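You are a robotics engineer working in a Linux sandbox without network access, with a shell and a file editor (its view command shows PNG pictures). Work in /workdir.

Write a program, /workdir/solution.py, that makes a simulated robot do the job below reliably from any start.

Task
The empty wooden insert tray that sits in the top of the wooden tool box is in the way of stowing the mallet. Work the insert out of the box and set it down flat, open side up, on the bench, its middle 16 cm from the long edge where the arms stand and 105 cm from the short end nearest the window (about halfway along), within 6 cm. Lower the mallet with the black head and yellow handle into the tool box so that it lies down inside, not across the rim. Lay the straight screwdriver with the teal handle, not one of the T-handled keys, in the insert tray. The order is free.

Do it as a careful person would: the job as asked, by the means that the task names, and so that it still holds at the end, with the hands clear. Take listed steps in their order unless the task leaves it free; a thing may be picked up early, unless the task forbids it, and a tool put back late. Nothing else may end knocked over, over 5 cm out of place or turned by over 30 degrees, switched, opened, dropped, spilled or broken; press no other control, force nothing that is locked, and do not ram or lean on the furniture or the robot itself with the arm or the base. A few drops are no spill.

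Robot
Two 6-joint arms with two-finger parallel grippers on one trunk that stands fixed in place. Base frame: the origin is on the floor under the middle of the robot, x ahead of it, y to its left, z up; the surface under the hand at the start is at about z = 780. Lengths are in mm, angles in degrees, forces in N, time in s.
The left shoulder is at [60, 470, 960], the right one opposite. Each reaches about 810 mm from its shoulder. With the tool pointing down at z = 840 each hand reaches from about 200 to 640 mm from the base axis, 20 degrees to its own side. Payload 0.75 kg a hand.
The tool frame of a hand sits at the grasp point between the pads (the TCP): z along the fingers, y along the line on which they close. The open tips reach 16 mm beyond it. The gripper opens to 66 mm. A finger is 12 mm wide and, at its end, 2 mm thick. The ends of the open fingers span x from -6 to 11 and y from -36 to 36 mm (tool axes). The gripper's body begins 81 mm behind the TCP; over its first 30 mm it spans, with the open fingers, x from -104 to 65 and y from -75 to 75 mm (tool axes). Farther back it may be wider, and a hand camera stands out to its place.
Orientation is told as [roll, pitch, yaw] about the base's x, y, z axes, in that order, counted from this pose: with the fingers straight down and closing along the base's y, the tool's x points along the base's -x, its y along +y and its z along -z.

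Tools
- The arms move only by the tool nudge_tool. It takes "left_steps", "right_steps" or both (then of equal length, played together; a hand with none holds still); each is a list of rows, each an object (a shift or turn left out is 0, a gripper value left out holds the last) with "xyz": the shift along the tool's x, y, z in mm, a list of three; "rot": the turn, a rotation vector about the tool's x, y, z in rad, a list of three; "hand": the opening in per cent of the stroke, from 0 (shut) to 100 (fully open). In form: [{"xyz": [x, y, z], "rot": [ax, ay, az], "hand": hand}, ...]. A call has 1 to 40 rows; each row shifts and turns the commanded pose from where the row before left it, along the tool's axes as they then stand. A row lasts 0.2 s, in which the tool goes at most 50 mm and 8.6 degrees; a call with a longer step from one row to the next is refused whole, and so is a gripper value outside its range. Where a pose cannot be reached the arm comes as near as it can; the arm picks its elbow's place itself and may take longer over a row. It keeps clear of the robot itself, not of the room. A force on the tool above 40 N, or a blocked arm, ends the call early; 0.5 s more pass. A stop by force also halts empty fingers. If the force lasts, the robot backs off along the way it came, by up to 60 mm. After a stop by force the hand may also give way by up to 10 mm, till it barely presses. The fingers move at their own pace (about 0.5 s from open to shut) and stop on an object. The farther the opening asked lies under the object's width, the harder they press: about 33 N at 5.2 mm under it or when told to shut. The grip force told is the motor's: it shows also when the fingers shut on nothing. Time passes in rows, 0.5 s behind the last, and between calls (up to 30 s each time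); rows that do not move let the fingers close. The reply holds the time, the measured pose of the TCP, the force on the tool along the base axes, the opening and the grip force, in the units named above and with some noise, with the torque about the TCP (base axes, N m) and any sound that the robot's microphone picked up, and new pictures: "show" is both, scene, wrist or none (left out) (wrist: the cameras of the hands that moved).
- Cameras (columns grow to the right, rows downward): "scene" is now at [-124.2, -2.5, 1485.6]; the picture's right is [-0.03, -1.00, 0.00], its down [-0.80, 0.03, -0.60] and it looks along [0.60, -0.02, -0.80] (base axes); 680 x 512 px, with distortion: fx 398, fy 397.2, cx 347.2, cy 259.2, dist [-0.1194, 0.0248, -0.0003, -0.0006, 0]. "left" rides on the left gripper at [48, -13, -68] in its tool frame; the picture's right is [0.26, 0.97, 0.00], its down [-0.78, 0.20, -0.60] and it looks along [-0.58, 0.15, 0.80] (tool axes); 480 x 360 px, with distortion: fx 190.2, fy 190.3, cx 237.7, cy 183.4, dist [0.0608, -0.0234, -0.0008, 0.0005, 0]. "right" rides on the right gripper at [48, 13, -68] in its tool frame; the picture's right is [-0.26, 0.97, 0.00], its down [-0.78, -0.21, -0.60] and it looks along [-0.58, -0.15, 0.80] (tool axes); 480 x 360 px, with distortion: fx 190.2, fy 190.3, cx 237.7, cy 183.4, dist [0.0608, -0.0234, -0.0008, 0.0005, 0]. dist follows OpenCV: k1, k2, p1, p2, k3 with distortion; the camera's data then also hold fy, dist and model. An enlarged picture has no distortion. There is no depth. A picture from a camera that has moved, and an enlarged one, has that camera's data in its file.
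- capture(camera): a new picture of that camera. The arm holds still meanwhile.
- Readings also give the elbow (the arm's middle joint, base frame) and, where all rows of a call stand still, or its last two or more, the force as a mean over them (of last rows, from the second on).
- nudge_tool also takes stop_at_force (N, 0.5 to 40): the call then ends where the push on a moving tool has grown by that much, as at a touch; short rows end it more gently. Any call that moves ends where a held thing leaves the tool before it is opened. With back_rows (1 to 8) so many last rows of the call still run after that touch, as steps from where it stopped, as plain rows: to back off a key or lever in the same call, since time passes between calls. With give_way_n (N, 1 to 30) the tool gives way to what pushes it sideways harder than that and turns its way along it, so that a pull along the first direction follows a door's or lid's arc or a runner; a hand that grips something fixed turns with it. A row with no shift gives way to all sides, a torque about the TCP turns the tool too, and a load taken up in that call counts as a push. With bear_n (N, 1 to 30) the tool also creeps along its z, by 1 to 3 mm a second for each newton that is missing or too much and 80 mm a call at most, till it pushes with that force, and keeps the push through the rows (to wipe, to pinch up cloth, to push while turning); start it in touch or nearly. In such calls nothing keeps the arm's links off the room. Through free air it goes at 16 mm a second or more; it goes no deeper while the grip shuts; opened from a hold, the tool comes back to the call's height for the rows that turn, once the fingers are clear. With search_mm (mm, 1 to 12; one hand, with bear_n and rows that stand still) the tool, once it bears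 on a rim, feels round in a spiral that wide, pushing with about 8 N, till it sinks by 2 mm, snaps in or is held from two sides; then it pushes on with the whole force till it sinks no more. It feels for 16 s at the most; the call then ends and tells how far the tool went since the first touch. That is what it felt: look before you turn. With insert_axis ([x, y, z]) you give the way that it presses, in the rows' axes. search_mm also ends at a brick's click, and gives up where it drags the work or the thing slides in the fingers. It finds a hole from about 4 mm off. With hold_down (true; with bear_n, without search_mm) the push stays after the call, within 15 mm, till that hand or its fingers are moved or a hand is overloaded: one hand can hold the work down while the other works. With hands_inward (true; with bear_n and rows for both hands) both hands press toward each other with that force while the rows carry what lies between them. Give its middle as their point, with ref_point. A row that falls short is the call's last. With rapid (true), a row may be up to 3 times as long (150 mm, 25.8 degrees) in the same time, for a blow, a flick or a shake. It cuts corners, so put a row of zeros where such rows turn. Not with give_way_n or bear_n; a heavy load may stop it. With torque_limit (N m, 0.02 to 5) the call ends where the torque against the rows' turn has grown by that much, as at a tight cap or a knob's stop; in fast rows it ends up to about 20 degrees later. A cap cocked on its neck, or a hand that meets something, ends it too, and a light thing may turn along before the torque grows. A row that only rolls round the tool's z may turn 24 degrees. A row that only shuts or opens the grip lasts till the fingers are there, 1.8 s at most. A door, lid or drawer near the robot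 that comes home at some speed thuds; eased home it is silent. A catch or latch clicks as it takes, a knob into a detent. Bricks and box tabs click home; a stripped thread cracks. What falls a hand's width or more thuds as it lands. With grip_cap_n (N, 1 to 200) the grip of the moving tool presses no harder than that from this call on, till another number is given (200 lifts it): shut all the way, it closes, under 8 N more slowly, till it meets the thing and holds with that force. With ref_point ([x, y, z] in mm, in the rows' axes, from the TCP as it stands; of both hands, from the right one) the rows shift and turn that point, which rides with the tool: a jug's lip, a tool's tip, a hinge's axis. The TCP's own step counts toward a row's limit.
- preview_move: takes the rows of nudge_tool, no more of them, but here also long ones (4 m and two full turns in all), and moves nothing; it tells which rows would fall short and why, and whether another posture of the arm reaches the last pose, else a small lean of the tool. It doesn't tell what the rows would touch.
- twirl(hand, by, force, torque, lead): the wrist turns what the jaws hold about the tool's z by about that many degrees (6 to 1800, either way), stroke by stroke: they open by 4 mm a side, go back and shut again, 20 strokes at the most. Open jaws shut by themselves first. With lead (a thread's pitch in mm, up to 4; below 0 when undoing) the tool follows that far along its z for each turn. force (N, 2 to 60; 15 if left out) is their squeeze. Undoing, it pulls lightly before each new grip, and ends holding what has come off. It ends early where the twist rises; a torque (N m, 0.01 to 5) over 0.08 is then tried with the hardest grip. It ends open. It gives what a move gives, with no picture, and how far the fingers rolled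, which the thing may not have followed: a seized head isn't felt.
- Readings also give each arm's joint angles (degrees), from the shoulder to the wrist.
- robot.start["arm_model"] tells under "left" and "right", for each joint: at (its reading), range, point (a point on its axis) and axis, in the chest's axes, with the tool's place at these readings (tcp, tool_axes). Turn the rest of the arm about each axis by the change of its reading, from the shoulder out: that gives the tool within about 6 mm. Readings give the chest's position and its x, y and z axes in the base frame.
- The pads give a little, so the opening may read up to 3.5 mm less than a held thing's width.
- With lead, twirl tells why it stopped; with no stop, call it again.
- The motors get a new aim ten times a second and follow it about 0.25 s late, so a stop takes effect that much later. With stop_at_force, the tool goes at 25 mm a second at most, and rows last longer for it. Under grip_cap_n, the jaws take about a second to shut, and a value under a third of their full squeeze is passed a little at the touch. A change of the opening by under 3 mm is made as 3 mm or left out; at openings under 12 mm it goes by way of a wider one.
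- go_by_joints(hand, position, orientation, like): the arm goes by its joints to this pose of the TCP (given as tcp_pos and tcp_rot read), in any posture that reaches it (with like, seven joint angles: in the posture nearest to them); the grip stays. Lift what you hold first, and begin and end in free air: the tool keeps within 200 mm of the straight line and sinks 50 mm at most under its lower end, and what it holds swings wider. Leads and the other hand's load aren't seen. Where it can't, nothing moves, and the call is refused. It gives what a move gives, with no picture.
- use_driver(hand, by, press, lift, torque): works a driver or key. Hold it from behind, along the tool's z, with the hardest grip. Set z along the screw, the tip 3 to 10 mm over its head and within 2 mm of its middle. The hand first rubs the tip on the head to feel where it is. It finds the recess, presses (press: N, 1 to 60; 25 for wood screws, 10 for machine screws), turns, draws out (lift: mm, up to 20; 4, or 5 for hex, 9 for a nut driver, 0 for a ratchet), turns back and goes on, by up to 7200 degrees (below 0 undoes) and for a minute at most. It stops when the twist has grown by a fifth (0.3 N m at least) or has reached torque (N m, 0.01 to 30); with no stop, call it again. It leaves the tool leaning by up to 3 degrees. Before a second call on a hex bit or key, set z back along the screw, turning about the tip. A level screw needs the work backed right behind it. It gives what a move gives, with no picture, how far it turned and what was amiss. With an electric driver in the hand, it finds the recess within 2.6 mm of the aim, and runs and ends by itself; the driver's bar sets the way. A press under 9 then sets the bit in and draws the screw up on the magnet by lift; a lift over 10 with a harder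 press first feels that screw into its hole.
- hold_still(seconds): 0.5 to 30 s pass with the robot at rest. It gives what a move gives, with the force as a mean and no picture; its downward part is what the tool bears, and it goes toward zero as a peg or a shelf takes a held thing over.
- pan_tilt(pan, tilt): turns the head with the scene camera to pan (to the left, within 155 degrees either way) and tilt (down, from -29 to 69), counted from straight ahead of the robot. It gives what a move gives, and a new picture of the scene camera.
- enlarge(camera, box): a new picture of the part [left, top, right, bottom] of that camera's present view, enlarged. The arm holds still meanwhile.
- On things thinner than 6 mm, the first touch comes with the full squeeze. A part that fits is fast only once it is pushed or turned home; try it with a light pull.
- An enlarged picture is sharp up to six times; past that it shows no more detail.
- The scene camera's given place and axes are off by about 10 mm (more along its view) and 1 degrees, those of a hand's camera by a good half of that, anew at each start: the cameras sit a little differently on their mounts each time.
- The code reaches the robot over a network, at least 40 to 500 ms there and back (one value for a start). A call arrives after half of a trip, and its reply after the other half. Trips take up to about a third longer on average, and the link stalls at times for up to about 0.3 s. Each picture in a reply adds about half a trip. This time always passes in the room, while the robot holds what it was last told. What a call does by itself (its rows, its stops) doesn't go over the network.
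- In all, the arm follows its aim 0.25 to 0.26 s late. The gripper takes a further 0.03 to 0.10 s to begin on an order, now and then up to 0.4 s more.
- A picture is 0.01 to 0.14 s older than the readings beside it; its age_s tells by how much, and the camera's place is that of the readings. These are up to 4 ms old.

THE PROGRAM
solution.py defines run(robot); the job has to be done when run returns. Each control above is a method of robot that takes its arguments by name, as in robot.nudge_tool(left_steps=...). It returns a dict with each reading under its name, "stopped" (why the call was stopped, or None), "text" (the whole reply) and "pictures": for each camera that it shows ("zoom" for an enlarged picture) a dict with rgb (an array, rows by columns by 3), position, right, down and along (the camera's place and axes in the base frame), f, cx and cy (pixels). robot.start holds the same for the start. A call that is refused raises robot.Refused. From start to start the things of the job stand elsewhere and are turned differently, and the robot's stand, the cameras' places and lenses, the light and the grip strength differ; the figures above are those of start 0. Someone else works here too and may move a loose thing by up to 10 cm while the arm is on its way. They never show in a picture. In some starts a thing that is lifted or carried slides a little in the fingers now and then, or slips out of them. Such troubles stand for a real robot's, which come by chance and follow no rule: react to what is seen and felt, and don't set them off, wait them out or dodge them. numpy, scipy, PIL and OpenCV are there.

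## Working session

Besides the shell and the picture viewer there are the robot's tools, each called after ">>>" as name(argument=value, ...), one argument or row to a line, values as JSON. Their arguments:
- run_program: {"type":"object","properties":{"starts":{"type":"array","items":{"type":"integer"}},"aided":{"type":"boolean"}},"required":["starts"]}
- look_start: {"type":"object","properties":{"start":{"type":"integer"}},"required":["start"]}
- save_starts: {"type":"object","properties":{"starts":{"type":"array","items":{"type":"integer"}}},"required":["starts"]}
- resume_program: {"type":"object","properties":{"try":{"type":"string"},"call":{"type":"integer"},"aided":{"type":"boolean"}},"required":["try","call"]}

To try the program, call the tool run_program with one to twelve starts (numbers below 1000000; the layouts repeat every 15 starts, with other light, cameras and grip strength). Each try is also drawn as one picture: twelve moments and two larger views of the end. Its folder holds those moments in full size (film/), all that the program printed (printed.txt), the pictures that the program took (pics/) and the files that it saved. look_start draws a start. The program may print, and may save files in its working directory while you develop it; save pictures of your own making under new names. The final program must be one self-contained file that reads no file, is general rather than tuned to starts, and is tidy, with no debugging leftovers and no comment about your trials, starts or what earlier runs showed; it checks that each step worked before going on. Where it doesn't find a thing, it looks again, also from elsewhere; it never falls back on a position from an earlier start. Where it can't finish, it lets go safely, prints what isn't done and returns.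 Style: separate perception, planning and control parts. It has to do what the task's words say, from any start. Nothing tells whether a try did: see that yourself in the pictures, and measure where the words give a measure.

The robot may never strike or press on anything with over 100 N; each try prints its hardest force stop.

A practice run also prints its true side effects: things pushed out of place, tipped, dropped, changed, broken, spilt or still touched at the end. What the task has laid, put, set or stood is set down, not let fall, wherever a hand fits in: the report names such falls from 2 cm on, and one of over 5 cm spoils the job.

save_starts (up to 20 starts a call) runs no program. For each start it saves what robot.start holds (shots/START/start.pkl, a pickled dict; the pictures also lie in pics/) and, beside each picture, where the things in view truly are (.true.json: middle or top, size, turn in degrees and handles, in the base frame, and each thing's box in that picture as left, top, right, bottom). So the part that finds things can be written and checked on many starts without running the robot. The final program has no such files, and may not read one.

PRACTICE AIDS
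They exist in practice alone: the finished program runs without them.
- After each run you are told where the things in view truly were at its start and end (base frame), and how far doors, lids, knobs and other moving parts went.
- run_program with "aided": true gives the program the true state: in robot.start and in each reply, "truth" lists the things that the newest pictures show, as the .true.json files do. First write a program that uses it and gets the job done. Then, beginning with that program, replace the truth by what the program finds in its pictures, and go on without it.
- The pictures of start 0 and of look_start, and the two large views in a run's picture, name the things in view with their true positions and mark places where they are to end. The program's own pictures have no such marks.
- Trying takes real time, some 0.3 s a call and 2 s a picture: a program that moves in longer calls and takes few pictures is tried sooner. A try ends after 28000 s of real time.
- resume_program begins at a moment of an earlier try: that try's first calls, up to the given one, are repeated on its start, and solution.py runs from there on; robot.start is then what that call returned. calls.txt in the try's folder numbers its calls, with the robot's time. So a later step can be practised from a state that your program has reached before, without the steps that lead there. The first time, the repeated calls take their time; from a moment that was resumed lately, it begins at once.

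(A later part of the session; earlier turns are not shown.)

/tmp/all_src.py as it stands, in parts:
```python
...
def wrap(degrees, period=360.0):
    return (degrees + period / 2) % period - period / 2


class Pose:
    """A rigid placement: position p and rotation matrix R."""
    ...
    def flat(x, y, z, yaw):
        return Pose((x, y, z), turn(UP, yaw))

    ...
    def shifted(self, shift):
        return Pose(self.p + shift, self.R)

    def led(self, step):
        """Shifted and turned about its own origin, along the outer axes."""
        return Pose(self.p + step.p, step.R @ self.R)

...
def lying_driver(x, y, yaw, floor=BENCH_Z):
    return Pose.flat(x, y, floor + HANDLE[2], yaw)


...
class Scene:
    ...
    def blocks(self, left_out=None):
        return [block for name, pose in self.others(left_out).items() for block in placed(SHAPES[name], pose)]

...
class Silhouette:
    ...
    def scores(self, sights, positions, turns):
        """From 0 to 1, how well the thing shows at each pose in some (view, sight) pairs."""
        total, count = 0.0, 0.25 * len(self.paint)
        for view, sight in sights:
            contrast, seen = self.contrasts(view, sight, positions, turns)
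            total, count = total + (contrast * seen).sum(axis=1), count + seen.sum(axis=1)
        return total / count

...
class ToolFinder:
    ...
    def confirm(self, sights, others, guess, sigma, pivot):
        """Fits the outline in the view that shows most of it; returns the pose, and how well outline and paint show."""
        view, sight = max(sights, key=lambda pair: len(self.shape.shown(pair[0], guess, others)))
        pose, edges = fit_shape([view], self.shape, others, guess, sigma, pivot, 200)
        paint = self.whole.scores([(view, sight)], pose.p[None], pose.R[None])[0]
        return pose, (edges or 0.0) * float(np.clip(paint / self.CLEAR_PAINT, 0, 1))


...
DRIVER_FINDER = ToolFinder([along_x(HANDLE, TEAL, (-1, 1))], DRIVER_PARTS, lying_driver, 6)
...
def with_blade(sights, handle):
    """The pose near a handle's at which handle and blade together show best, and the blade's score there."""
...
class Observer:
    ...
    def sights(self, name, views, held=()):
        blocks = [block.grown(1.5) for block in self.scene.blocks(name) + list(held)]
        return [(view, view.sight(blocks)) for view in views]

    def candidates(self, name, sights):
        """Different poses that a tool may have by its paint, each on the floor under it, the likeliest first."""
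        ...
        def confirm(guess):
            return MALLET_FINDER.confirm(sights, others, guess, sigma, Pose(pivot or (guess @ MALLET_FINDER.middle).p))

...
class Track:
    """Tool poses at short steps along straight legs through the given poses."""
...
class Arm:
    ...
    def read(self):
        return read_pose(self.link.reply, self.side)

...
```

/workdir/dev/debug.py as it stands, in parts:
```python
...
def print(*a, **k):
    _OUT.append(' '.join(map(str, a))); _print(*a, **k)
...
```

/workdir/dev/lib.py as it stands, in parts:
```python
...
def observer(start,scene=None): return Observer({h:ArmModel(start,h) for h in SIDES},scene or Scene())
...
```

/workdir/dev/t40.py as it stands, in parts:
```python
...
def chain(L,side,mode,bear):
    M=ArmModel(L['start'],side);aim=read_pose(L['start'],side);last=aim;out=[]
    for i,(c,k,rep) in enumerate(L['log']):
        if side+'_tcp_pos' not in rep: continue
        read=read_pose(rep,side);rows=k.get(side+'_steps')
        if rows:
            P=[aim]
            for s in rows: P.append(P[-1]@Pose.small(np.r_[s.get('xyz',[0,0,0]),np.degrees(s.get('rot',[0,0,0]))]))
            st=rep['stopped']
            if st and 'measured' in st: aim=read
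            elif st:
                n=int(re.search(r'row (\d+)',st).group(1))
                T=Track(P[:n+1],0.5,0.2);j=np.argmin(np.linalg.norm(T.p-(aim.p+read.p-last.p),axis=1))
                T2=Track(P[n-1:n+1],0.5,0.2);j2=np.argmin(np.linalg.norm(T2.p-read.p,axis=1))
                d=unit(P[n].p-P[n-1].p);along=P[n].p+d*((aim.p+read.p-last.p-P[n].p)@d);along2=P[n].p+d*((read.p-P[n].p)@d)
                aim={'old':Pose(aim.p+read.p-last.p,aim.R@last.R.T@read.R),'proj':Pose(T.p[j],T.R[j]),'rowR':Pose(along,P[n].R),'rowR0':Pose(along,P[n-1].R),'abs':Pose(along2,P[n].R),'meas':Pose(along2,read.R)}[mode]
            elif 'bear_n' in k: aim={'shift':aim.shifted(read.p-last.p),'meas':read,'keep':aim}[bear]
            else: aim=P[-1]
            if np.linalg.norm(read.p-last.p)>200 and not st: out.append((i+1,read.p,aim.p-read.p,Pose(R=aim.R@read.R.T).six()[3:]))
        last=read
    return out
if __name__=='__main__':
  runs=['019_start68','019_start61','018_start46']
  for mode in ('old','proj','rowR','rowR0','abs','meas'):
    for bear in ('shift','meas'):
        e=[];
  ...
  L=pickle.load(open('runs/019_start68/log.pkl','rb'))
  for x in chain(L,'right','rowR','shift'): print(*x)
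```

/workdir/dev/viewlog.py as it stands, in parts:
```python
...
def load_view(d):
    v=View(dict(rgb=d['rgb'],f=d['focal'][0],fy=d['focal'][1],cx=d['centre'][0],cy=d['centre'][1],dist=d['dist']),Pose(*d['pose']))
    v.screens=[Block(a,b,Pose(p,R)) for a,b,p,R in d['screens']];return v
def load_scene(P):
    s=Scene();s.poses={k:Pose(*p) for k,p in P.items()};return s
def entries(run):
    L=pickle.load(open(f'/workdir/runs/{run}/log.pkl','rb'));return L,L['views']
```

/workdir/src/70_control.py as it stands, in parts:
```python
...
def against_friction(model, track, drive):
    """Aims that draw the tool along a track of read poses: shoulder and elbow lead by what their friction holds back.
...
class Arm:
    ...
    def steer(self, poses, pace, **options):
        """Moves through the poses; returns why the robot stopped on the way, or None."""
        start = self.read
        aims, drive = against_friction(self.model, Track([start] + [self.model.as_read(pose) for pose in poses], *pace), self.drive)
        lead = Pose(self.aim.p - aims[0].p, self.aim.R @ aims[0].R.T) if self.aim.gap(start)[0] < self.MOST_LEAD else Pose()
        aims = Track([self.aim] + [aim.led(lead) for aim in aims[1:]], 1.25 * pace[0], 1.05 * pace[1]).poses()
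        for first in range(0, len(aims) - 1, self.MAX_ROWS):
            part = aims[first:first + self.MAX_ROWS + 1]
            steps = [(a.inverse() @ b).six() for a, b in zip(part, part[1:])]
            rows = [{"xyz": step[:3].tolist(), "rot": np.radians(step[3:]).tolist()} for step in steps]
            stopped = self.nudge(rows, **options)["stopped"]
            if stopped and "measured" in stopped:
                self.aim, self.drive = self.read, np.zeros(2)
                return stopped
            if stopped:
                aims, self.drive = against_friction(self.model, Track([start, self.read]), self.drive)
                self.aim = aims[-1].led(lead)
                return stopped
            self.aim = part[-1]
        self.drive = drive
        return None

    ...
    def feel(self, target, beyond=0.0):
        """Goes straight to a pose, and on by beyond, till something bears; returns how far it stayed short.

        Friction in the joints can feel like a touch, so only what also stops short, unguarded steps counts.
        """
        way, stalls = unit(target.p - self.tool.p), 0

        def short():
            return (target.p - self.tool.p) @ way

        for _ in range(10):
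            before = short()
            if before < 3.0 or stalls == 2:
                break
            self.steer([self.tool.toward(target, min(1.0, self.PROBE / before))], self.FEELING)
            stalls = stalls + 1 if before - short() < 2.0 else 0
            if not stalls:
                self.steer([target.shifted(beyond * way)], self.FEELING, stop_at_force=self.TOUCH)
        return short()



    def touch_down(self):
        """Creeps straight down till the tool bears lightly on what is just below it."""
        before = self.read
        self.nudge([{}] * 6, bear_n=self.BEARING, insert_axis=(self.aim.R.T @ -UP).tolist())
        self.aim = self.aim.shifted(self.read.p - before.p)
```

```bash
cd /workdir && python - <<'E'
import re
p='dev/t40.py';s=open(p).read()
s=s.replace("'meas':Pose(along2,read.R)}","'meas':Pose(along2,read.R),'measrel':Pose(along,read.R),'measproj':Pose(T.p[j],read.R)}")
s=s.replace("('old','proj','rowR','rowR0','abs','meas')","('meas','measrel','measproj')").replace("for bear in ('shift','meas')","for bear in ('shift','keep','meas')").replace("chain(L,'right','rowR','shift')","chain(L,'right','meas','shift')")
s=s.replace("runs=['019_start68','019_start61','018_start46']","runs=['019_start68','019_start61','018_start46','015_start45','015_start47','015_start49']")
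open(p,'w').write(s)
E
python dev/t40.py
```

```text
meas shift [1.  1.3 1.  1.4 1.2 1.2 0.8 0.9 1.2 0.6 1.5 1.2] [ 6.9 11.   7.5  7.5  7.4  7.1  5.3  6.3  7.7  5.   5.7  5.5]
meas keep [1.  1.3 1.  1.4 1.2 1.2 0.8 0.9 1.2 0.6 1.5 1.2] [ 6.9 13.4  7.6  6.8  6.8  7.9  5.3  6.3  7.7  5.   5.7  5.5]
meas meas [1.1 1.3 1.2 1.6 1.5 1.3 0.8 0.9 1.2 0.6 1.5 1.2] [ 7.1 11.   8.5  9.2 10.2  9.7  5.3  6.3  7.7  5.   5.7  5.5]
measrel shift [1.  1.3 1.  1.4 1.2 1.2 0.8 0.9 1.2 0.6 1.5 1.2] [ 6.9 36.2 11.6 11.1  6.8 11.9  6.2  8.6  7.3  5.   5.9  5.6]
measrel keep [1.  1.3 1.  1.4 1.2 1.2 0.8 0.9 1.2 0.6 1.5 1.2] [ 6.9 31.3 11.5 10.4  6.8 10.5  6.2  8.6  7.3  5.   5.9  5.6]
measrel meas [1.1 1.3 1.2 1.6 1.5 1.3 0.8 0.9 1.2 0.6 1.5 1.2] [ 7.1 11.4  8.8  8.8 10.4 15.1  6.2  8.6  7.3  5.   5.9  5.6]
measproj shift [1.  1.3 1.  1.4 1.2 1.2 0.8 0.9 1.2 0.6 1.5 1.2] [ 6.9 36.9 11.4 10.4  6.8 12.   6.3  8.5  7.3  5.   5.9  5.6]
measproj keep [1.  1.3 1.  1.4 1.2 1.2 0.8 0.9 1.2 0.6 1.5 1.2] [ 6.9 32.2 11.4  9.7  6.8 10.4  6.3  8.5  7.3  5.   5.9  5.6]
measproj meas [1.1 1.3 1.2 1.6 1.5 1.3 0.8 0.9 1.2 0.6 1.5 1.2] [ 7.1 12.7  8.8  8.7 10.4 14.8  6.3  8.5  7.3  5.   5.9  5.6]
6 [ 299.4 -524.6 1157.1] [1.7 1.4 3. ] [-1.4  0.1 -0.4]
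23 [349.   41.  989.4] [ 0.7  3.4 -2.3] [-0.1 -0.3 -0.1]
33 [ 299.2 -517.4 1139.9] [3.  2.1 3.1] [-2.1  0.3 -0.2]
38 [ 347.8   46.6 1010. ] [ 2.2  2.8 -9.9] [-0.8 -0.2  0.1]
52 [ 294.3 -516.2 1143.8] [5.6 6.5 8.8] [-1.6  0.4 -0.1]
80 [ 624.5 -150.7  864.3] [ 3.4  6.2 -1.3] [-0.8 -0.   0.7]
83 [ 298.7 -519.7 1149.5] [1.2 8.6 9. ] [-1.7  0.2  0.5]
88 [ 625.7 -149.2  868.9] [ 4.4  5.1 -1.5] [-0.7 -0.3 -0.2]
104 [ 296.  -522.2 1143.5] [ 4.5  8.4 14.1] [-1.7 -0.3  0.1]
109 [ 607.  -239.   868.7] [9.9 4.6 5.3] [-0.7 -0.5  0.1]
123 [ 296.1 -520.5 1150.1] [ 6.7 12.6 23.7] [-1.8 -1.  -0.6]
128 [ 461.4 -273.6  882.7] [10.8  8.5  9.7] [-0.9 -0.2  0.2]
131 [ 298.  -519.3 1151.6] [ 6.9 10.8 24.1] [-2.  -0.7 -0.2]
136 [ 461.9 -273.1  882.4] [10.6  7.2 10.1] [-0.9  0.   0.2]
154 [ 383.5  -40.  1034.6] [16.2  8.8  5.4] [1.6 0.8 0.4]
176 [ 378.3  -47.5 1013.8] [  2.8 -11.4  12.1] [ 1.2 -1.  -0.5]
178 [ 311.6 -530.2 1118.2] [  2.5 -11.   -0.7] [-1.4  0.5 -1. ]
246 [ 521.6 -330.7  994.6] [  3.4 -10.1  -7.7] [-0.7  0.   0.2]
248 [ 300.2 -540.2 1121.4] [-0.2 -7.8  4.3] [-1.8 -0.9 -0.9]
254 [ 463.5 -456.6  985.5] [  4.7 -10.2  -5.1] [-0.8 -0.1 -0.3]
257 [ 247.3 -137.8 1064.9] [ 2.5 -6.1 -8.3] [-0.6  0.6  0.1]
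259 [ 306.7 -520.3 1123. ] [  4.3 -11.2  -2.4] [-1.   0.3 -0.5]
```

```bash
cd /workdir && python - <<'E'
p='src/70_control.py';s=open(p).read()
s=s.replace('''            if stopped and "measured" in stopped:
                self.aim, self.drive = self.read, np.zeros(2)
                return stopped
            if stopped:
                aims, self.drive = against_friction(self.model, Track([start, self.read]), self.drive)
                self.aim = aims[-1].led(lead)
                return stopped
''','''            if stopped:
                self.aim, self.drive = self.read, np.zeros(2)
                return stopped
''')
s=s.replace("        return short()\n\n\n\n","        return short()\n\n")
s=s.replace("        self.aim = self.aim.shifted(self.read.p - before.p)\n","        self.aim = self.aim.shifted(self.read.p - before.p)\n\n\n")
open(p,'w').write(s)
E
cat src/30_camera.py | sed -n 1,240p
```

```text
# ----------------------------------------------------------------------------
# Perception: pictures and edge fitting
# ----------------------------------------------------------------------------

GOOD_FIT = 0.55
PIECE_SHARES = np.linspace(0.08, 0.92, 7)


def told_pose(picture):
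    axes = np.column_stack([picture["right"], picture["down"], picture["along"]])
    return Pose(picture["position"], Rotation.from_matrix(axes).as_matrix())


class View:
    """A picture with its lens, the pose of its camera and the robot's parts that hide things in it."""

    def __init__(self, picture, pose, screens=()):
        self.rgb = np.ascontiguousarray(picture["rgb"])
        self.pose = pose
        self.focal = np.array([picture["f"], picture.get("fy", picture["f"])], float)
        self.centre = np.array([picture["cx"], picture["cy"]], float)
        self.dist = np.array(picture.get("dist", np.zeros(5)), float)
        self.size = np.array(self.rgb.shape[1::-1])
        self.screens = placed(screens, pose.inverse())
        self.shade = np.log(cv2.GaussianBlur(self.rgb.astype(np.float32), (0, 0), 0.7) + 12.0)

    @cached_property
    def paints(self):
        """How yellow, how dark and how teal each pixel is, in steps that the eye would just call clear."""
        r, g, b = self.shade.transpose(2, 0, 1)
        yellow = np.maximum(g - b - 1.3 * np.abs(r - g), 0)
        teal = np.maximum(g - r - 1.5 * np.maximum(b - g, 0) - np.maximum(g - b - 0.1, 0), 0)
        return np.dstack([yellow / 0.1, -(r + g + b) / 0.9, teal / 0.1]).astype(np.float32)

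    def pixels(self, q):
        """Pixels of points given in the camera's frame."""
        n = q[..., :2] / np.maximum(q[..., 2:], 1e-3)
        r2 = np.minimum((n ** 2).sum(-1, keepdims=True), 2.8)
        k1, k2, p1, p2, _ = self.dist
        x, y = np.clip(n[..., :1], -2, 2), np.clip(n[..., 1:], -2, 2)
        skew = np.concatenate([2 * p1 * x * y + p2 * (r2 + 2 * x * x), p1 * (r2 + 2 * y * y) + 2 * p2 * x * y], -1)
        return (n * (1 + k1 * r2 + k2 * r2 ** 2) + skew) * self.focal + self.centre

    def project(self, points):
        return self.pixels(self.pose.local(points))

    def rays(self, pixels):
        """Rays through the pixels, in the camera's frame and of depth one."""
        n = (pixels - self.centre) / self.focal
        ones = np.ones(n.shape[:-1] + (1,))
        for _ in range(6):
            n = n + (pixels - self.pixels(np.concatenate([n, ones], -1))) / self.focal
        return np.concatenate([n, ones], -1)

    def on_level(self, pixels, z):
        """Where the rays through the pixels meet a level plane."""
        rays = self.rays(np.asarray(pixels, float)) @ self.pose.R.T
        return self.pose.p + rays * (z - self.pose.p[2]) / np.minimum(rays[..., 2:], -1e-3)

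    def obstacles(self, blocks):
        return self.screens + placed(blocks, self.pose.inverse())

    def shows(self, points, blocks=(), border=3):
        """Whether points lie in the picture with neither the robot nor the blocks before them."""
        q = self.pose.local(points)
        uv = self.pixels(q)
        inside = (q[..., 2] > 10) & (uv >= border).all(-1) & (uv <= self.size - 1 - border).all(-1)
        return inside & (first_entry(self.obstacles(blocks), np.zeros(3), q) >= 1)

    def sight(self, blocks, step=3):
        """For each pixel, the depth at which the robot or one of the blocks begins; zero at the border."""
        grid = np.dstack(np.meshgrid(*(np.arange(0, n, step) + step // 2 for n in self.size))).astype(float)
        depth = np.minimum(first_entry(self.obstacles(blocks), np.zeros(3), self.rays(grid)), 1e4).astype(np.float32)
        depth = cv2.resize(depth, None, fx=step, fy=step, interpolation=cv2.INTER_NEAREST)
        depth = cv2.erode(depth[:self.size[1], :self.size[0]], np.ones((3, 3), np.uint8))
        depth[[0, -1]], depth[:, [0, -1]] = 0, 0
        return depth

    def within(self, sight, q, uv):
        """Whether points, given in the camera's frame and as pixels, lie before what bounds the sight."""
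        at = np.clip(uv + 0.5, 0, self.size - 1).astype(int)
        return (q[..., 2] > 10) & (q[..., 2] < sight[at[..., 1], at[..., 0]])

    def sample(self, image, uv):
        flat = np.clip(uv, -1e4, 1e4).reshape(-1, uv.shape[-2], 2).astype(np.float32)
        out = cv2.remap(image, flat[..., 0], flat[..., 1], cv2.INTER_LINEAR, borderMode=cv2.BORDER_REPLICATE)
        return out.reshape(uv.shape[:-1] + image.shape[2:])


def edge_pieces(edges, length):
    """Cuts edges into pieces, each given by seven points along it."""
    pieces = []
    for a, b in np.array(edges, float):
        count = max(1, round(np.linalg.norm(b - a) / length))
        shares = (np.arange(count)[:, None] + PIECE_SHARES) / count
        pieces.append(a + shares[..., None] * (b - a))
    return np.concatenate(pieces)


def edge_candidates(view, uv, normals, reach, keep=7):
    """Offsets and strengths of the colour steps that run parallel to each projected piece."""
    offsets = np.arange(-reach, reach + 0.25, 0.5)
    strips = view.sample(view.shade, uv[:, :, None] + offsets[:, None] * normals[:, None, None])
    slopes = np.gradient(strips, 0.5, axis=2)
    profile = np.linalg.norm(np.median(slopes, axis=1), axis=-1) / np.sqrt(3)
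    inner = profile[:, 1:-1]
    peaks = np.where((inner >= profile[:, :-2]) & (inner > profile[:, 2:]), inner, 0.0)
    best = np.argsort(-peaks, axis=1)[:, :keep]
    left, top, right = (np.take_along_axis(profile, best + i, 1) for i in range(3))
    place = offsets[best + 1] + 0.25 * (left - right) / np.minimum(left - 2 * top + right, -1e-9)
    height = np.take_along_axis(peaks, best, 1)
    return np.where(height > 0, place, 1e3), height ** 2 / (height ** 2 + 0.035 ** 2)


def piece_normals(uv):
    return unit(uv[:, -1] - uv[:, 0]) @ np.array([[0, 1.0], [-1, 0]])


def edge_support(view, pieces):
    """From 0 to 1, how clear an edge lies right on each piece."""
    uv = view.project(pieces)
    place, strength = edge_candidates(view, uv, piece_normals(uv), 4, 3)
    return (strength * np.exp(-0.5 * (place / 1.2) ** 2)).max(axis=1)


def fit_edges(measures, sigma, starts=150):
    """Finds the parameters, zero beforehand give or take sigma, that lay model edges onto picture edges.

    measures holds (view, locate) pairs; locate(parameters) gives the visible pieces in the camera's frame.
    Returns the parameters, the share of the pieces that found an edge, and the parameters' covariance.
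    """
    sigma = np.asarray(sigma, float)
    size = len(sigma)
    rng = np.random.default_rng(0)
    best = np.zeros(size)
    for widths, count in (((8, 6, 4, 3, 2.5, 2, 1.5, 1.5), starts), ((3, 2.5, 2, 1.5, 1.2, 1.2), starts // 4), ((1.2, 1.0, 1.0, 1.0), 1)):
        parts = []
        for view, locate in measures:
            uv = view.pixels(locate(best * sigma))
            normals = piece_normals(uv)
            moved = [view.pixels(locate((best + 0.02 * e) * sigma)[:, 3]) - uv[:, 3] for e in np.eye(size)]
            slope = np.einsum("kmi,mi->mk", np.array(moved), normals) / 0.02
            spread = np.median(np.linalg.norm(slope, axis=1))
            reach = int(np.clip(3 * spread + 5, 8, 70)) if count == starts else 10
            parts.append((slope, *edge_candidates(view, uv, normals, reach, 12)))
        slope, place, strength = (np.concatenate(part) for part in zip(*parts))
        scatter = 1.0 if count == starts else min(1.0, 3.0 / np.median(np.linalg.norm(slope, axis=1)))
        steps = rng.normal(size=(count, size)) * scatter
        steps[0] = 0
        for width in widths:
            miss = place - (steps @ slope.T)[..., None]
            pull = strength * np.exp(-0.5 * (miss / width) ** 2)
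            pick = pull.argmax(axis=2)[..., None]
            support = np.take_along_axis(pull, pick, 2)[..., 0]
            weight = support / max(width, 1.0) ** 2
            normal = np.einsum("nm,mi,mj->nij", weight, slope, slope, optimize=True) + np.eye(size)
            right = (weight * np.take_along_axis(miss, pick, 2)[..., 0]) @ slope - (best + steps)
            steps = steps + np.linalg.solve(normal, right[..., None])[..., 0]
        winner = np.argmax(support.sum(axis=1) - 0.25 * ((best + steps) ** 2).sum(axis=1))
        best = best + steps[winner]
    return best * sigma, float(support[winner].mean()), np.linalg.inv(normal[winner]) * np.outer(sigma, sigma)


def visible_pieces(view, pieces, pose, blocks):
    """The pieces of a thing's edges that show in a view; blocks are what may hide them."""
    points = pose.apply(pieces)
    uv = view.project(points)
    seen = view.shows(points, [block.grown(-0.4) for block in blocks]).all(axis=1)
    return pieces[seen & (np.linalg.norm(uv[:, -1] - uv[:, 0], axis=1) > 4)]


class Joinery:
    """The edges of a thing that is made of blocks."""

    def __init__(self, edges, length, blocks):
        self.pieces, self.blocks = edge_pieces(edges, length), blocks

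    def shown(self, view, pose, others):
        return visible_pieces(view, self.pieces, pose, others + placed(self.blocks, pose))


class Turnery:
    """The outline of a thing that is made of turned parts."""

    PIECE_PIXELS = 14

    def __init__(self, parts):
        self.parts = parts

    @staticmethod
    def outline(part, camera, step):
        """A part's outline as a camera sees it, in pieces that each span the angle step (rad)."""
        q = camera.local(part.mesh)
        q = q[(q[:, 2] > 15) & (np.abs(q[:, :2]).max(axis=1) < 2.5 * q[:, 2])]
        if len(q) < 3:
            return np.zeros((0, 7, 3))
        flat = np.c_[q[:, :2], np.ones(len(q))] / q[:, 2:]
        ring = cv2.convexHull(flat[:, :2].astype(np.float32), returnPoints=False)[:, 0]
        ring = flat[np.r_[ring, ring[0]]]
        along = np.r_[0, np.cumsum(np.linalg.norm(np.diff(ring[:, :2], axis=0), axis=1))]
        count = max(6, int(along[-1] / step))
        at = (np.arange(count)[:, None] + PIECE_SHARES) * along[-1] / count
        u, v, w = (np.interp(at, along, column) for column in ring.T)
        return camera.apply(np.stack([u / w, v / w, 1 / w], axis=-1))

    def shown(self, view, pose, others):
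        camera = pose.inverse() @ view.pose
        pieces = np.concatenate([self.outline(part, camera, self.PIECE_PIXELS / view.focal[0]) for part in self.parts])
        pieces = visible_pieces(view, pieces, pose, others)
        for part in self.parts:
            pieces = pieces[~part.hides(camera.p, pieces[:, ::3].reshape(-1, 3)).reshape(-1, 3).any(axis=1)]
        return pieces


def fit_shape(views, shape, others, guess, sigma, pivot=None, starts=150):
    """Fits a thing's edges; sigma tells how far it may be shifted and turned about the pivot, else its own frame.

    Returns the pose and the share of the edges that were found, which is None if too little is in sight.
    """
    sigma = np.array(sigma, float)
    free = np.eye(6)[sigma > 0]
    pivot, score = pivot or guess, None
    offset = pivot.inverse() @ guess
    for scale in (1.0, 0.35, 0.15):
        shown = [(view, offset.apply(shape.shown(view, pivot @ offset, others))) for view in views]
        if sum(len(seen) for _, seen in shown) < 10:
            return pivot @ offset, None
        measures = [(view, lambda x, frame=view.pose.inverse() @ pivot, p=seen: (frame @ Pose.small(x @ free)).apply(p))
                    for view, seen in shown if len(seen)]
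        x, score, _ = fit_edges(measures, sigma[sigma > 0] * scale, starts)
        pivot = pivot @ Pose.small(x @ free)
    return pivot @ offset, score


def best_fit(fits, least=GOOD_FIT):
    """The pose of the best of some fits, if it is good."""
    pose, score = max(fits, key=lambda fit: fit[1] or 0.0, default=(None, None))
    return pose if score and score > least else None
```

```bash
cd /workdir && cat src/34_tools.py; cat dev/sv.py; cat dev/viewlog.py
```

```text
# ----------------------------------------------------------------------------
# Perception: the mallet and the screwdriver
# ----------------------------------------------------------------------------

YELLOW, DARK, TEAL = range(3)
TOOL_AREA = ((STAND_FRONT, 920.0), (-760.0, 760.0))


class Silhouette:
    """Spots along the outline of a thing made of painted rods, where its paint should stand out from what is beside it.

    Each rod is (start, end, radius, paint, the ends that stand free).
    """

    def __init__(self, rods):
        rows = []
        for start, end, radius, paint, free_ends in rods:
            start, end = np.array(start, float), np.array(end, float)
            axis, count = unit(end - start), max(1, round(np.linalg.norm(end - start) / 12))
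            for share, side, gap in itertools.product((np.arange(count) + 0.5) / count, (-1, 1), (0.25, 0.7)):
                rows.append((*(start + share * (end - start)), *axis, side * radius, 0, side, 0, gap * radius, paint))
            for (way, point), side, gap in itertools.product(((-1, start), (1, end)), (-0.4, 0.4), (0.3, 0.7, 1.3)):
                bulge = way * radius * (way in free_ends)
                rows.append((*point, *axis, side * radius, bulge, 0, way, gap * min(radius, 12), paint))
        rows = np.array(rows)
        self.centres, self.axes, self.paint = rows[:, :3], rows[:, 3:6], rows[:, 11].astype(int)
        self.side, self.bulge, self.out_side, self.out_along, self.gap = rows[:, 6:11].T[..., None]

    def contrasts(self, view, sight, positions, turns):
        """For each pose and spot, how well the paint stands out (-1 to 1), and whether the spot is in sight."""
        turns = (view.pose.R.T @ turns).transpose(0, 2, 1)
        centres, axes = self.centres @ turns + view.pose.local(positions)[:, None], self.axes @ turns
        rays = unit(centres)
        across = np.cross(axes, rays)
        sine = np.linalg.norm(across, axis=-1, keepdims=True) + 1e-6
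        across /= sine
        slant = np.minimum(np.sqrt(np.maximum(1 - sine ** 2, 0)) / sine, 1.5)
        edge = centres + self.side * across + self.bulge * slant * axes
        outward = (self.out_side * across + self.out_along * axes) * np.maximum(self.gap, 1.5 * centres[..., 2:] / view.focal[0])
        values, seen = [], True
        for q in (edge - outward, edge + outward):
            uv = view.pixels(q)
            seen = seen & view.within(sight, q, uv)
            values.append(view.sample(view.paints, uv)[:, np.arange(len(self.paint)), self.paint])
        step = values[0] - values[1]
        return step / (0.8 + np.abs(step)), seen

    def scores(self, sights, positions, turns):
        """From 0 to 1, how well the thing shows at each pose in some (view, sight) pairs."""
        total, count = 0.0, 0.25 * len(self.paint)
        for view, sight in sights:
            contrast, seen = self.contrasts(view, sight, positions, turns)
            total, count = total + (contrast * seen).sum(axis=1), count + seen.sum(axis=1)
        return total / count

    def share_seen(self, sights, pose):
        return np.any([self.contrasts(*pair, pose.p[None], pose.R[None])[1] for pair in sights], axis=0).mean()

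    def fit(self, sights, frame, offset, sigma, rounds=6, count=160):
        """Shifts and turns the frame along its own axes, by about sigma, till the thing at that offset shows best."""
        rng = np.random.default_rng(0)
        sigma = np.array(sigma, float)
        mean, spread = np.zeros(6), np.diag((sigma > 0) * 1.0)
        for _ in range(rounds):
            steps = mean + rng.normal(size=(count, 6)) @ spread.T * (sigma > 0)
            steps[0] = mean
            turns = frame.R @ Rotation.from_rotvec(np.radians((steps * sigma)[:, 3:])).as_matrix()
            scores = self.scores(sights, frame.apply((steps * sigma)[:, :3]) + turns @ offset.p, turns @ offset.R)
            best = steps[np.argsort(0.003 * (steps ** 2).sum(axis=1) - scores)[:count // 8]]
            mean, spread = best.mean(axis=0), 1.2 * np.linalg.cholesky(np.cov(best.T) + 1e-3 * np.eye(6))
        pose = frame @ Pose.small(mean * sigma) @ offset
        return pose, float(self.scores(sights, pose.p[None], pose.R[None])[0])


def along_x(part, paint, free_ends=()):
    return (part[0], 0, 0), (part[1], 0, 0), part[2], paint, free_ends


class ToolFinder:
    """Finds a tool that lies level: roughly by the paint of its handle, then exactly by its outline."""

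    CLEAR_PAINT = 0.35

    def __init__(self, rods, parts, lying, lookalikes):
        self.whole, self.handle, self.lying = Silhouette(rods), Silhouette(rods[:1]), lying
        self.shape, self.lookalikes = Turnery(parts), lookalikes
        start, end, self.radius, self.paint, _ = rods[0]
        self.span = start[0], end[0]
        self.middle = Pose((np.mean(self.span), 0, 0))

    def seeds(self, view, sight, z, count=30):
        """Points on a level, a handle's width apart, that are richest in the handle's paint."""
        xs, ys = np.meshgrid(np.arange(*TOOL_AREA[0], 3.0), np.arange(*TOOL_AREA[1], 3.0))
        points = np.dstack([xs, ys, np.full_like(xs, z)])
        q = view.pose.local(points)
        uv = view.pixels(q)
        paint = np.tanh(0.4 * view.sample(view.paints, uv)[..., self.paint]) * view.within(sight, q, uv)
        rich = cv2.GaussianBlur(paint, (0, 0), self.radius / 6) - cv2.GaussianBlur(paint, (0, 0), self.radius / 1.2)
        seeds = []
        while len(seeds) < count and rich.max() > 0.06:
            row, column = np.unravel_index(rich.argmax(), rich.shape)
            seeds.append(points[row, column])
            cv2.circle(rich, (int(column), int(row)), 11, 0.0, -1)
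        return np.reshape(seeds, (-1, 3))

    def guesses(self, sights, floor):
        """Rough poses, the likeliest first."""
        level = self.lying(0, 0, 0, floor)
        seeds = np.concatenate([self.seeds(*pair, (level @ self.middle).p[2]) for pair in sights])
        yaws = np.arange(0, 180, 6.0)
        spins = np.array([turn(UP, yaw) @ level.R for yaw in yaws])
        options = []
        for seed in seeds:
            yaw = yaws[self.handle.scores(sights, seed - spins @ self.middle.p, spins).argmax()]
            poses = [self.lying(*(seed - direction(way) * along)[:2], way, floor)
                     for way in (yaw, yaw + 180) for along in np.arange(*self.span, 8.0)]
            scores = self.whole.scores(sights, np.array([p.p for p in poses]), np.array([p.R for p in poses]))
            options.append((scores.max(), poses[scores.argmax()]))
        return [pose for score, pose in sorted(options, key=lambda option: -option[0]) if score > 0.1]

    def refit(self, sights, pose, floor, spread=6.0):
        pose = self.lying(*pose.p[:2], pose.yaw, floor)
        frame = Pose.flat(*(pose @ self.middle).p, pose.yaw)
        return self.whole.fit(sights, frame, frame.inverse() @ pose, (1.5 * spread, spread, 0, 0, 0, 0.7 * spread))

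    def search(self, sights, floor):
        """Different (pose, score) pairs, the best first, enough to hold the tool besides its lookalikes."""
        found = []
        for guess in self.guesses(sights, floor):
            if len(found) <= self.lookalikes and all((guess @ self.middle).gap(pose @ self.middle)[0] > 30 for pose, _ in found):
                found.append(self.refit(sights, guess, floor))
        return sorted(found, key=lambda fit: -fit[1])

    def confirm(self, sights, others, guess, sigma, pivot):
        """Fits the outline in the view that shows most of it; returns the pose, and how well outline and paint show."""
        view, sight = max(sights, key=lambda pair: len(self.shape.shown(pair[0], guess, others)))
        pose, edges = fit_shape([view], self.shape, others, guess, sigma, pivot, 200)
        paint = self.whole.scores([(view, sight)], pose.p[None], pose.R[None])[0]
        return pose, (edges or 0.0) * float(np.clip(paint / self.CLEAR_PAINT, 0, 1))


MALLET_FINDER = ToolFinder([along_x(SHAFT, YELLOW), along_x(GRIP, DARK), along_x(CAP, YELLOW, (1,)),
                            ((0, -HEAD_HALF, 0), (0, HEAD_HALF, 0), HEAD_RADIUS, DARK, (-1, 1))], MALLET_PARTS, lying_mallet, 2)
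DRIVER_FINDER = ToolFinder([along_x(HANDLE, TEAL, (-1, 1))], DRIVER_PARTS, lying_driver, 6)
FINDERS = {"mallet": MALLET_FINDER, "screwdriver": DRIVER_FINDER}


def blade_scores(view, sight, positions, turns):
    """From 0 to 1, how clearly a thin rod shows on each stretch of the blade and not past its tip; -1 where it is hidden."""
    line = np.outer(np.r_[np.linspace(BLADE[0] + 3, BLADE[1] - 10, 36), BLADE[1] + np.linspace(10, 28, 9)], (1, 0, 0))
    q = view.pose.local(line @ turns.transpose(0, 2, 1) + positions[:, None])
    aside = unit(np.cross(q[:, -1:] - q[:, :1], q)) * np.maximum(BLADE[2] + 1.5, 2.0 * q[..., 2:] / view.focal[0])
    left, middle, right = (view.sample(view.shade, view.pixels(q + side * aside)).mean(axis=-1).reshape(-1, 5, 9)
                           for side in (-1, 0, 1))
    one, other = np.median(middle - left, axis=2), np.median(middle - right, axis=2)
    ridge = np.minimum(np.abs(one), np.abs(other)) * (one * other > 0)
    seen = view.within(sight, q, view.pixels(q)).reshape(-1, 5, 9).all(axis=2)
    weakest = np.maximum(np.where(seen, ridge, 1.0)[:, :4].min(axis=1) - (ridge * seen)[:, 4], 0)
    return np.where(seen[:, :4].sum(axis=1) >= 3, weakest / (weakest + 0.05), -1.0)


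def with_blade(sights, handle):
    """The pose near a handle's at which handle and blade together show best, and the blade's score there."""
    poses = [handle @ Pose.flat(0, aside, 0, swing) for aside in np.arange(-4, 4.1, 1.0) for swing in np.arange(-20, 20.1, 0.8)]
    positions, turns = np.array([pose.p for pose in poses]), np.array([pose.R for pose in poses])
    blades = np.max([blade_scores(*pair, positions, turns) for pair in sights], axis=0)
    best = np.argmax(DRIVER_FINDER.whole.scores(sights, positions, turns) + 0.5 * np.maximum(blades, 0))
    return poses[best], float(blades[best])


# usage: sv.py run call[:viewindex] ...   draws logged views with the estimate (red) and the truth (green)
from viewlog import *
def outline_pts(name,pose):
    if name in('box','tray'): return pose.apply(BOX_PIECES if name=='box' else TRAY_PIECES).reshape(-1,3)
    f=MALLET_FINDER if name=='mallet' else DRIVER_FINDER
    return pose.apply(np.concatenate([f.whole.centres]+([np.outer(np.linspace(35,120,9),(1,0,0))] if name!='mallet' else [])))
if __name__=='__main__':
    ims=[];run=None
    for a in sys.argv[1:]:
        if 'start' in a: run=a;L,V=entries(run);continue
        n,_,k=a.partition(':');e=[e for e in V if e[0]==int(n) and e[2]!='box'] or [e for e in V if e[0]==int(n)]
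        e=e[-1];v=load_view(e[3][int(k or -1)]);s=load_scene(e[4]);sets=[]
        if e[2] in s.poses: sets.append((outline_pts(e[2],s.poses[e[2]]),(0,0,255)))
        im=draw(v,sets,1);im=cv2.resize(im,(480,360));cv2.putText(im,f'{run[4:]} {a} {e[1]} {e[2]}',(4,14),0,.45,(255,0,255),1);ims.append(im)
    while len(ims)%3: ims.append(ims[0]*0)
    cv2.imwrite('view/a.png',np.vstack([np.hstack(ims[i:i+3]) for i in range(0,len(ims),3)]))
from lib import *
def load_view(d):
    v=View(dict(rgb=d['rgb'],f=d['focal'][0],fy=d['focal'][1],cx=d['centre'][0],cy=d['centre'][1],dist=d['dist']),Pose(*d['pose']))
    v.screens=[Block(a,b,Pose(p,R)) for a,b,p,R in d['screens']];return v
def load_scene(P):
    s=Scene();s.poses={k:Pose(*p) for k,p in P.items()};return s
def entries(run):
    L=pickle.load(open(f'/workdir/runs/{run}/log.pkl','rb'));return L,L['views']
```

```bash
cd /workdir && python dev/sv.py 019_start68 15 17 232 237 243 251 82 130 177 && cat > /tmp/q.py <<'E'
import sys;sys.path.insert(0,'/workdir/dev')
from viewlog import *
L,V=entries('019_start68')
for e in V:
    if e[2]=='screwdriver' and e[1]=='locate' and e[0] in (15,16,36,205,237,238,243,251):
        s=load_scene(e[4]);o=observer(L['start'],s);views=[load_view(d) for d in e[3]];sights=o.sights('screwdriver',views);t=e[6]['screwdriver']
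        for h in o.candidates('screwdriver',sights):
            if np.linalg.norm((h.p-t[0])[:2])<30:
                for way in (0,180):
                    pose,blade=with_blade(sights,h@Pose.flat(0,0,0,way));p2,sc=DRIVER_FINDER.confirm(sights,s.blocks('screwdriver'),pose,(5,3,0,0,0,2.5),pose@Pose((30,0,0)))
                    if abs(wrap(pose.yaw-t[1]))<90:
                        T=lying_driver(*pose.p[:2],pose.yaw,pose.p[2]-9);line=np.outer(np.r_[np.linspace(39,110,36),120+np.linspace(10,28,9)],(1,0,0));view=views[-1]
                        print(e[0],pose.p-t[0],round(wrap(pose.yaw-t[1]),1),'blade',round(blade,2),'conf',round(sc,2),'paint',DRIVER_FINDER.whole.scores(sights,p2.p[None],p2.R[None])*10)
E
python /tmp/q.py
```

```text
15 [-9.4  7.9  0. ] -0.9 blade -1.0 conf 0.77 paint [6.4]
36 [-9.5  7.9  0. ] -0.4 blade -1.0 conf 0.77 paint [6.4]
36 [-9.3  7.9  0. ] -0.3 blade -1.0 conf 0.77 paint [6.4]
205 [-9.   9.6  1. ] 0.3 blade -1.0 conf 0.75 paint [6.3]
237 [-11.6   4.4   1. ] 2.4 blade -1.0 conf 0.0 paint [5.5]
237 [-10.9   5.1   1. ] 2.4 blade -1.0 conf 0.0 paint [5.4]
238 [-11.8   4.8   1. ] 1.2 blade -1.0 conf 0.0 paint [5.5]
238 [-11.5   5.2   1. ] 1.7 blade -1.0 conf 0.0 paint [5.4]
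243 [-7.7  8.9  1. ] 0.9 blade -1.0 conf 0.0 paint [6.3]
243 [-7.4  8.9  1. ] 0.5 blade -1.0 conf 0.0 paint [6.3]
```

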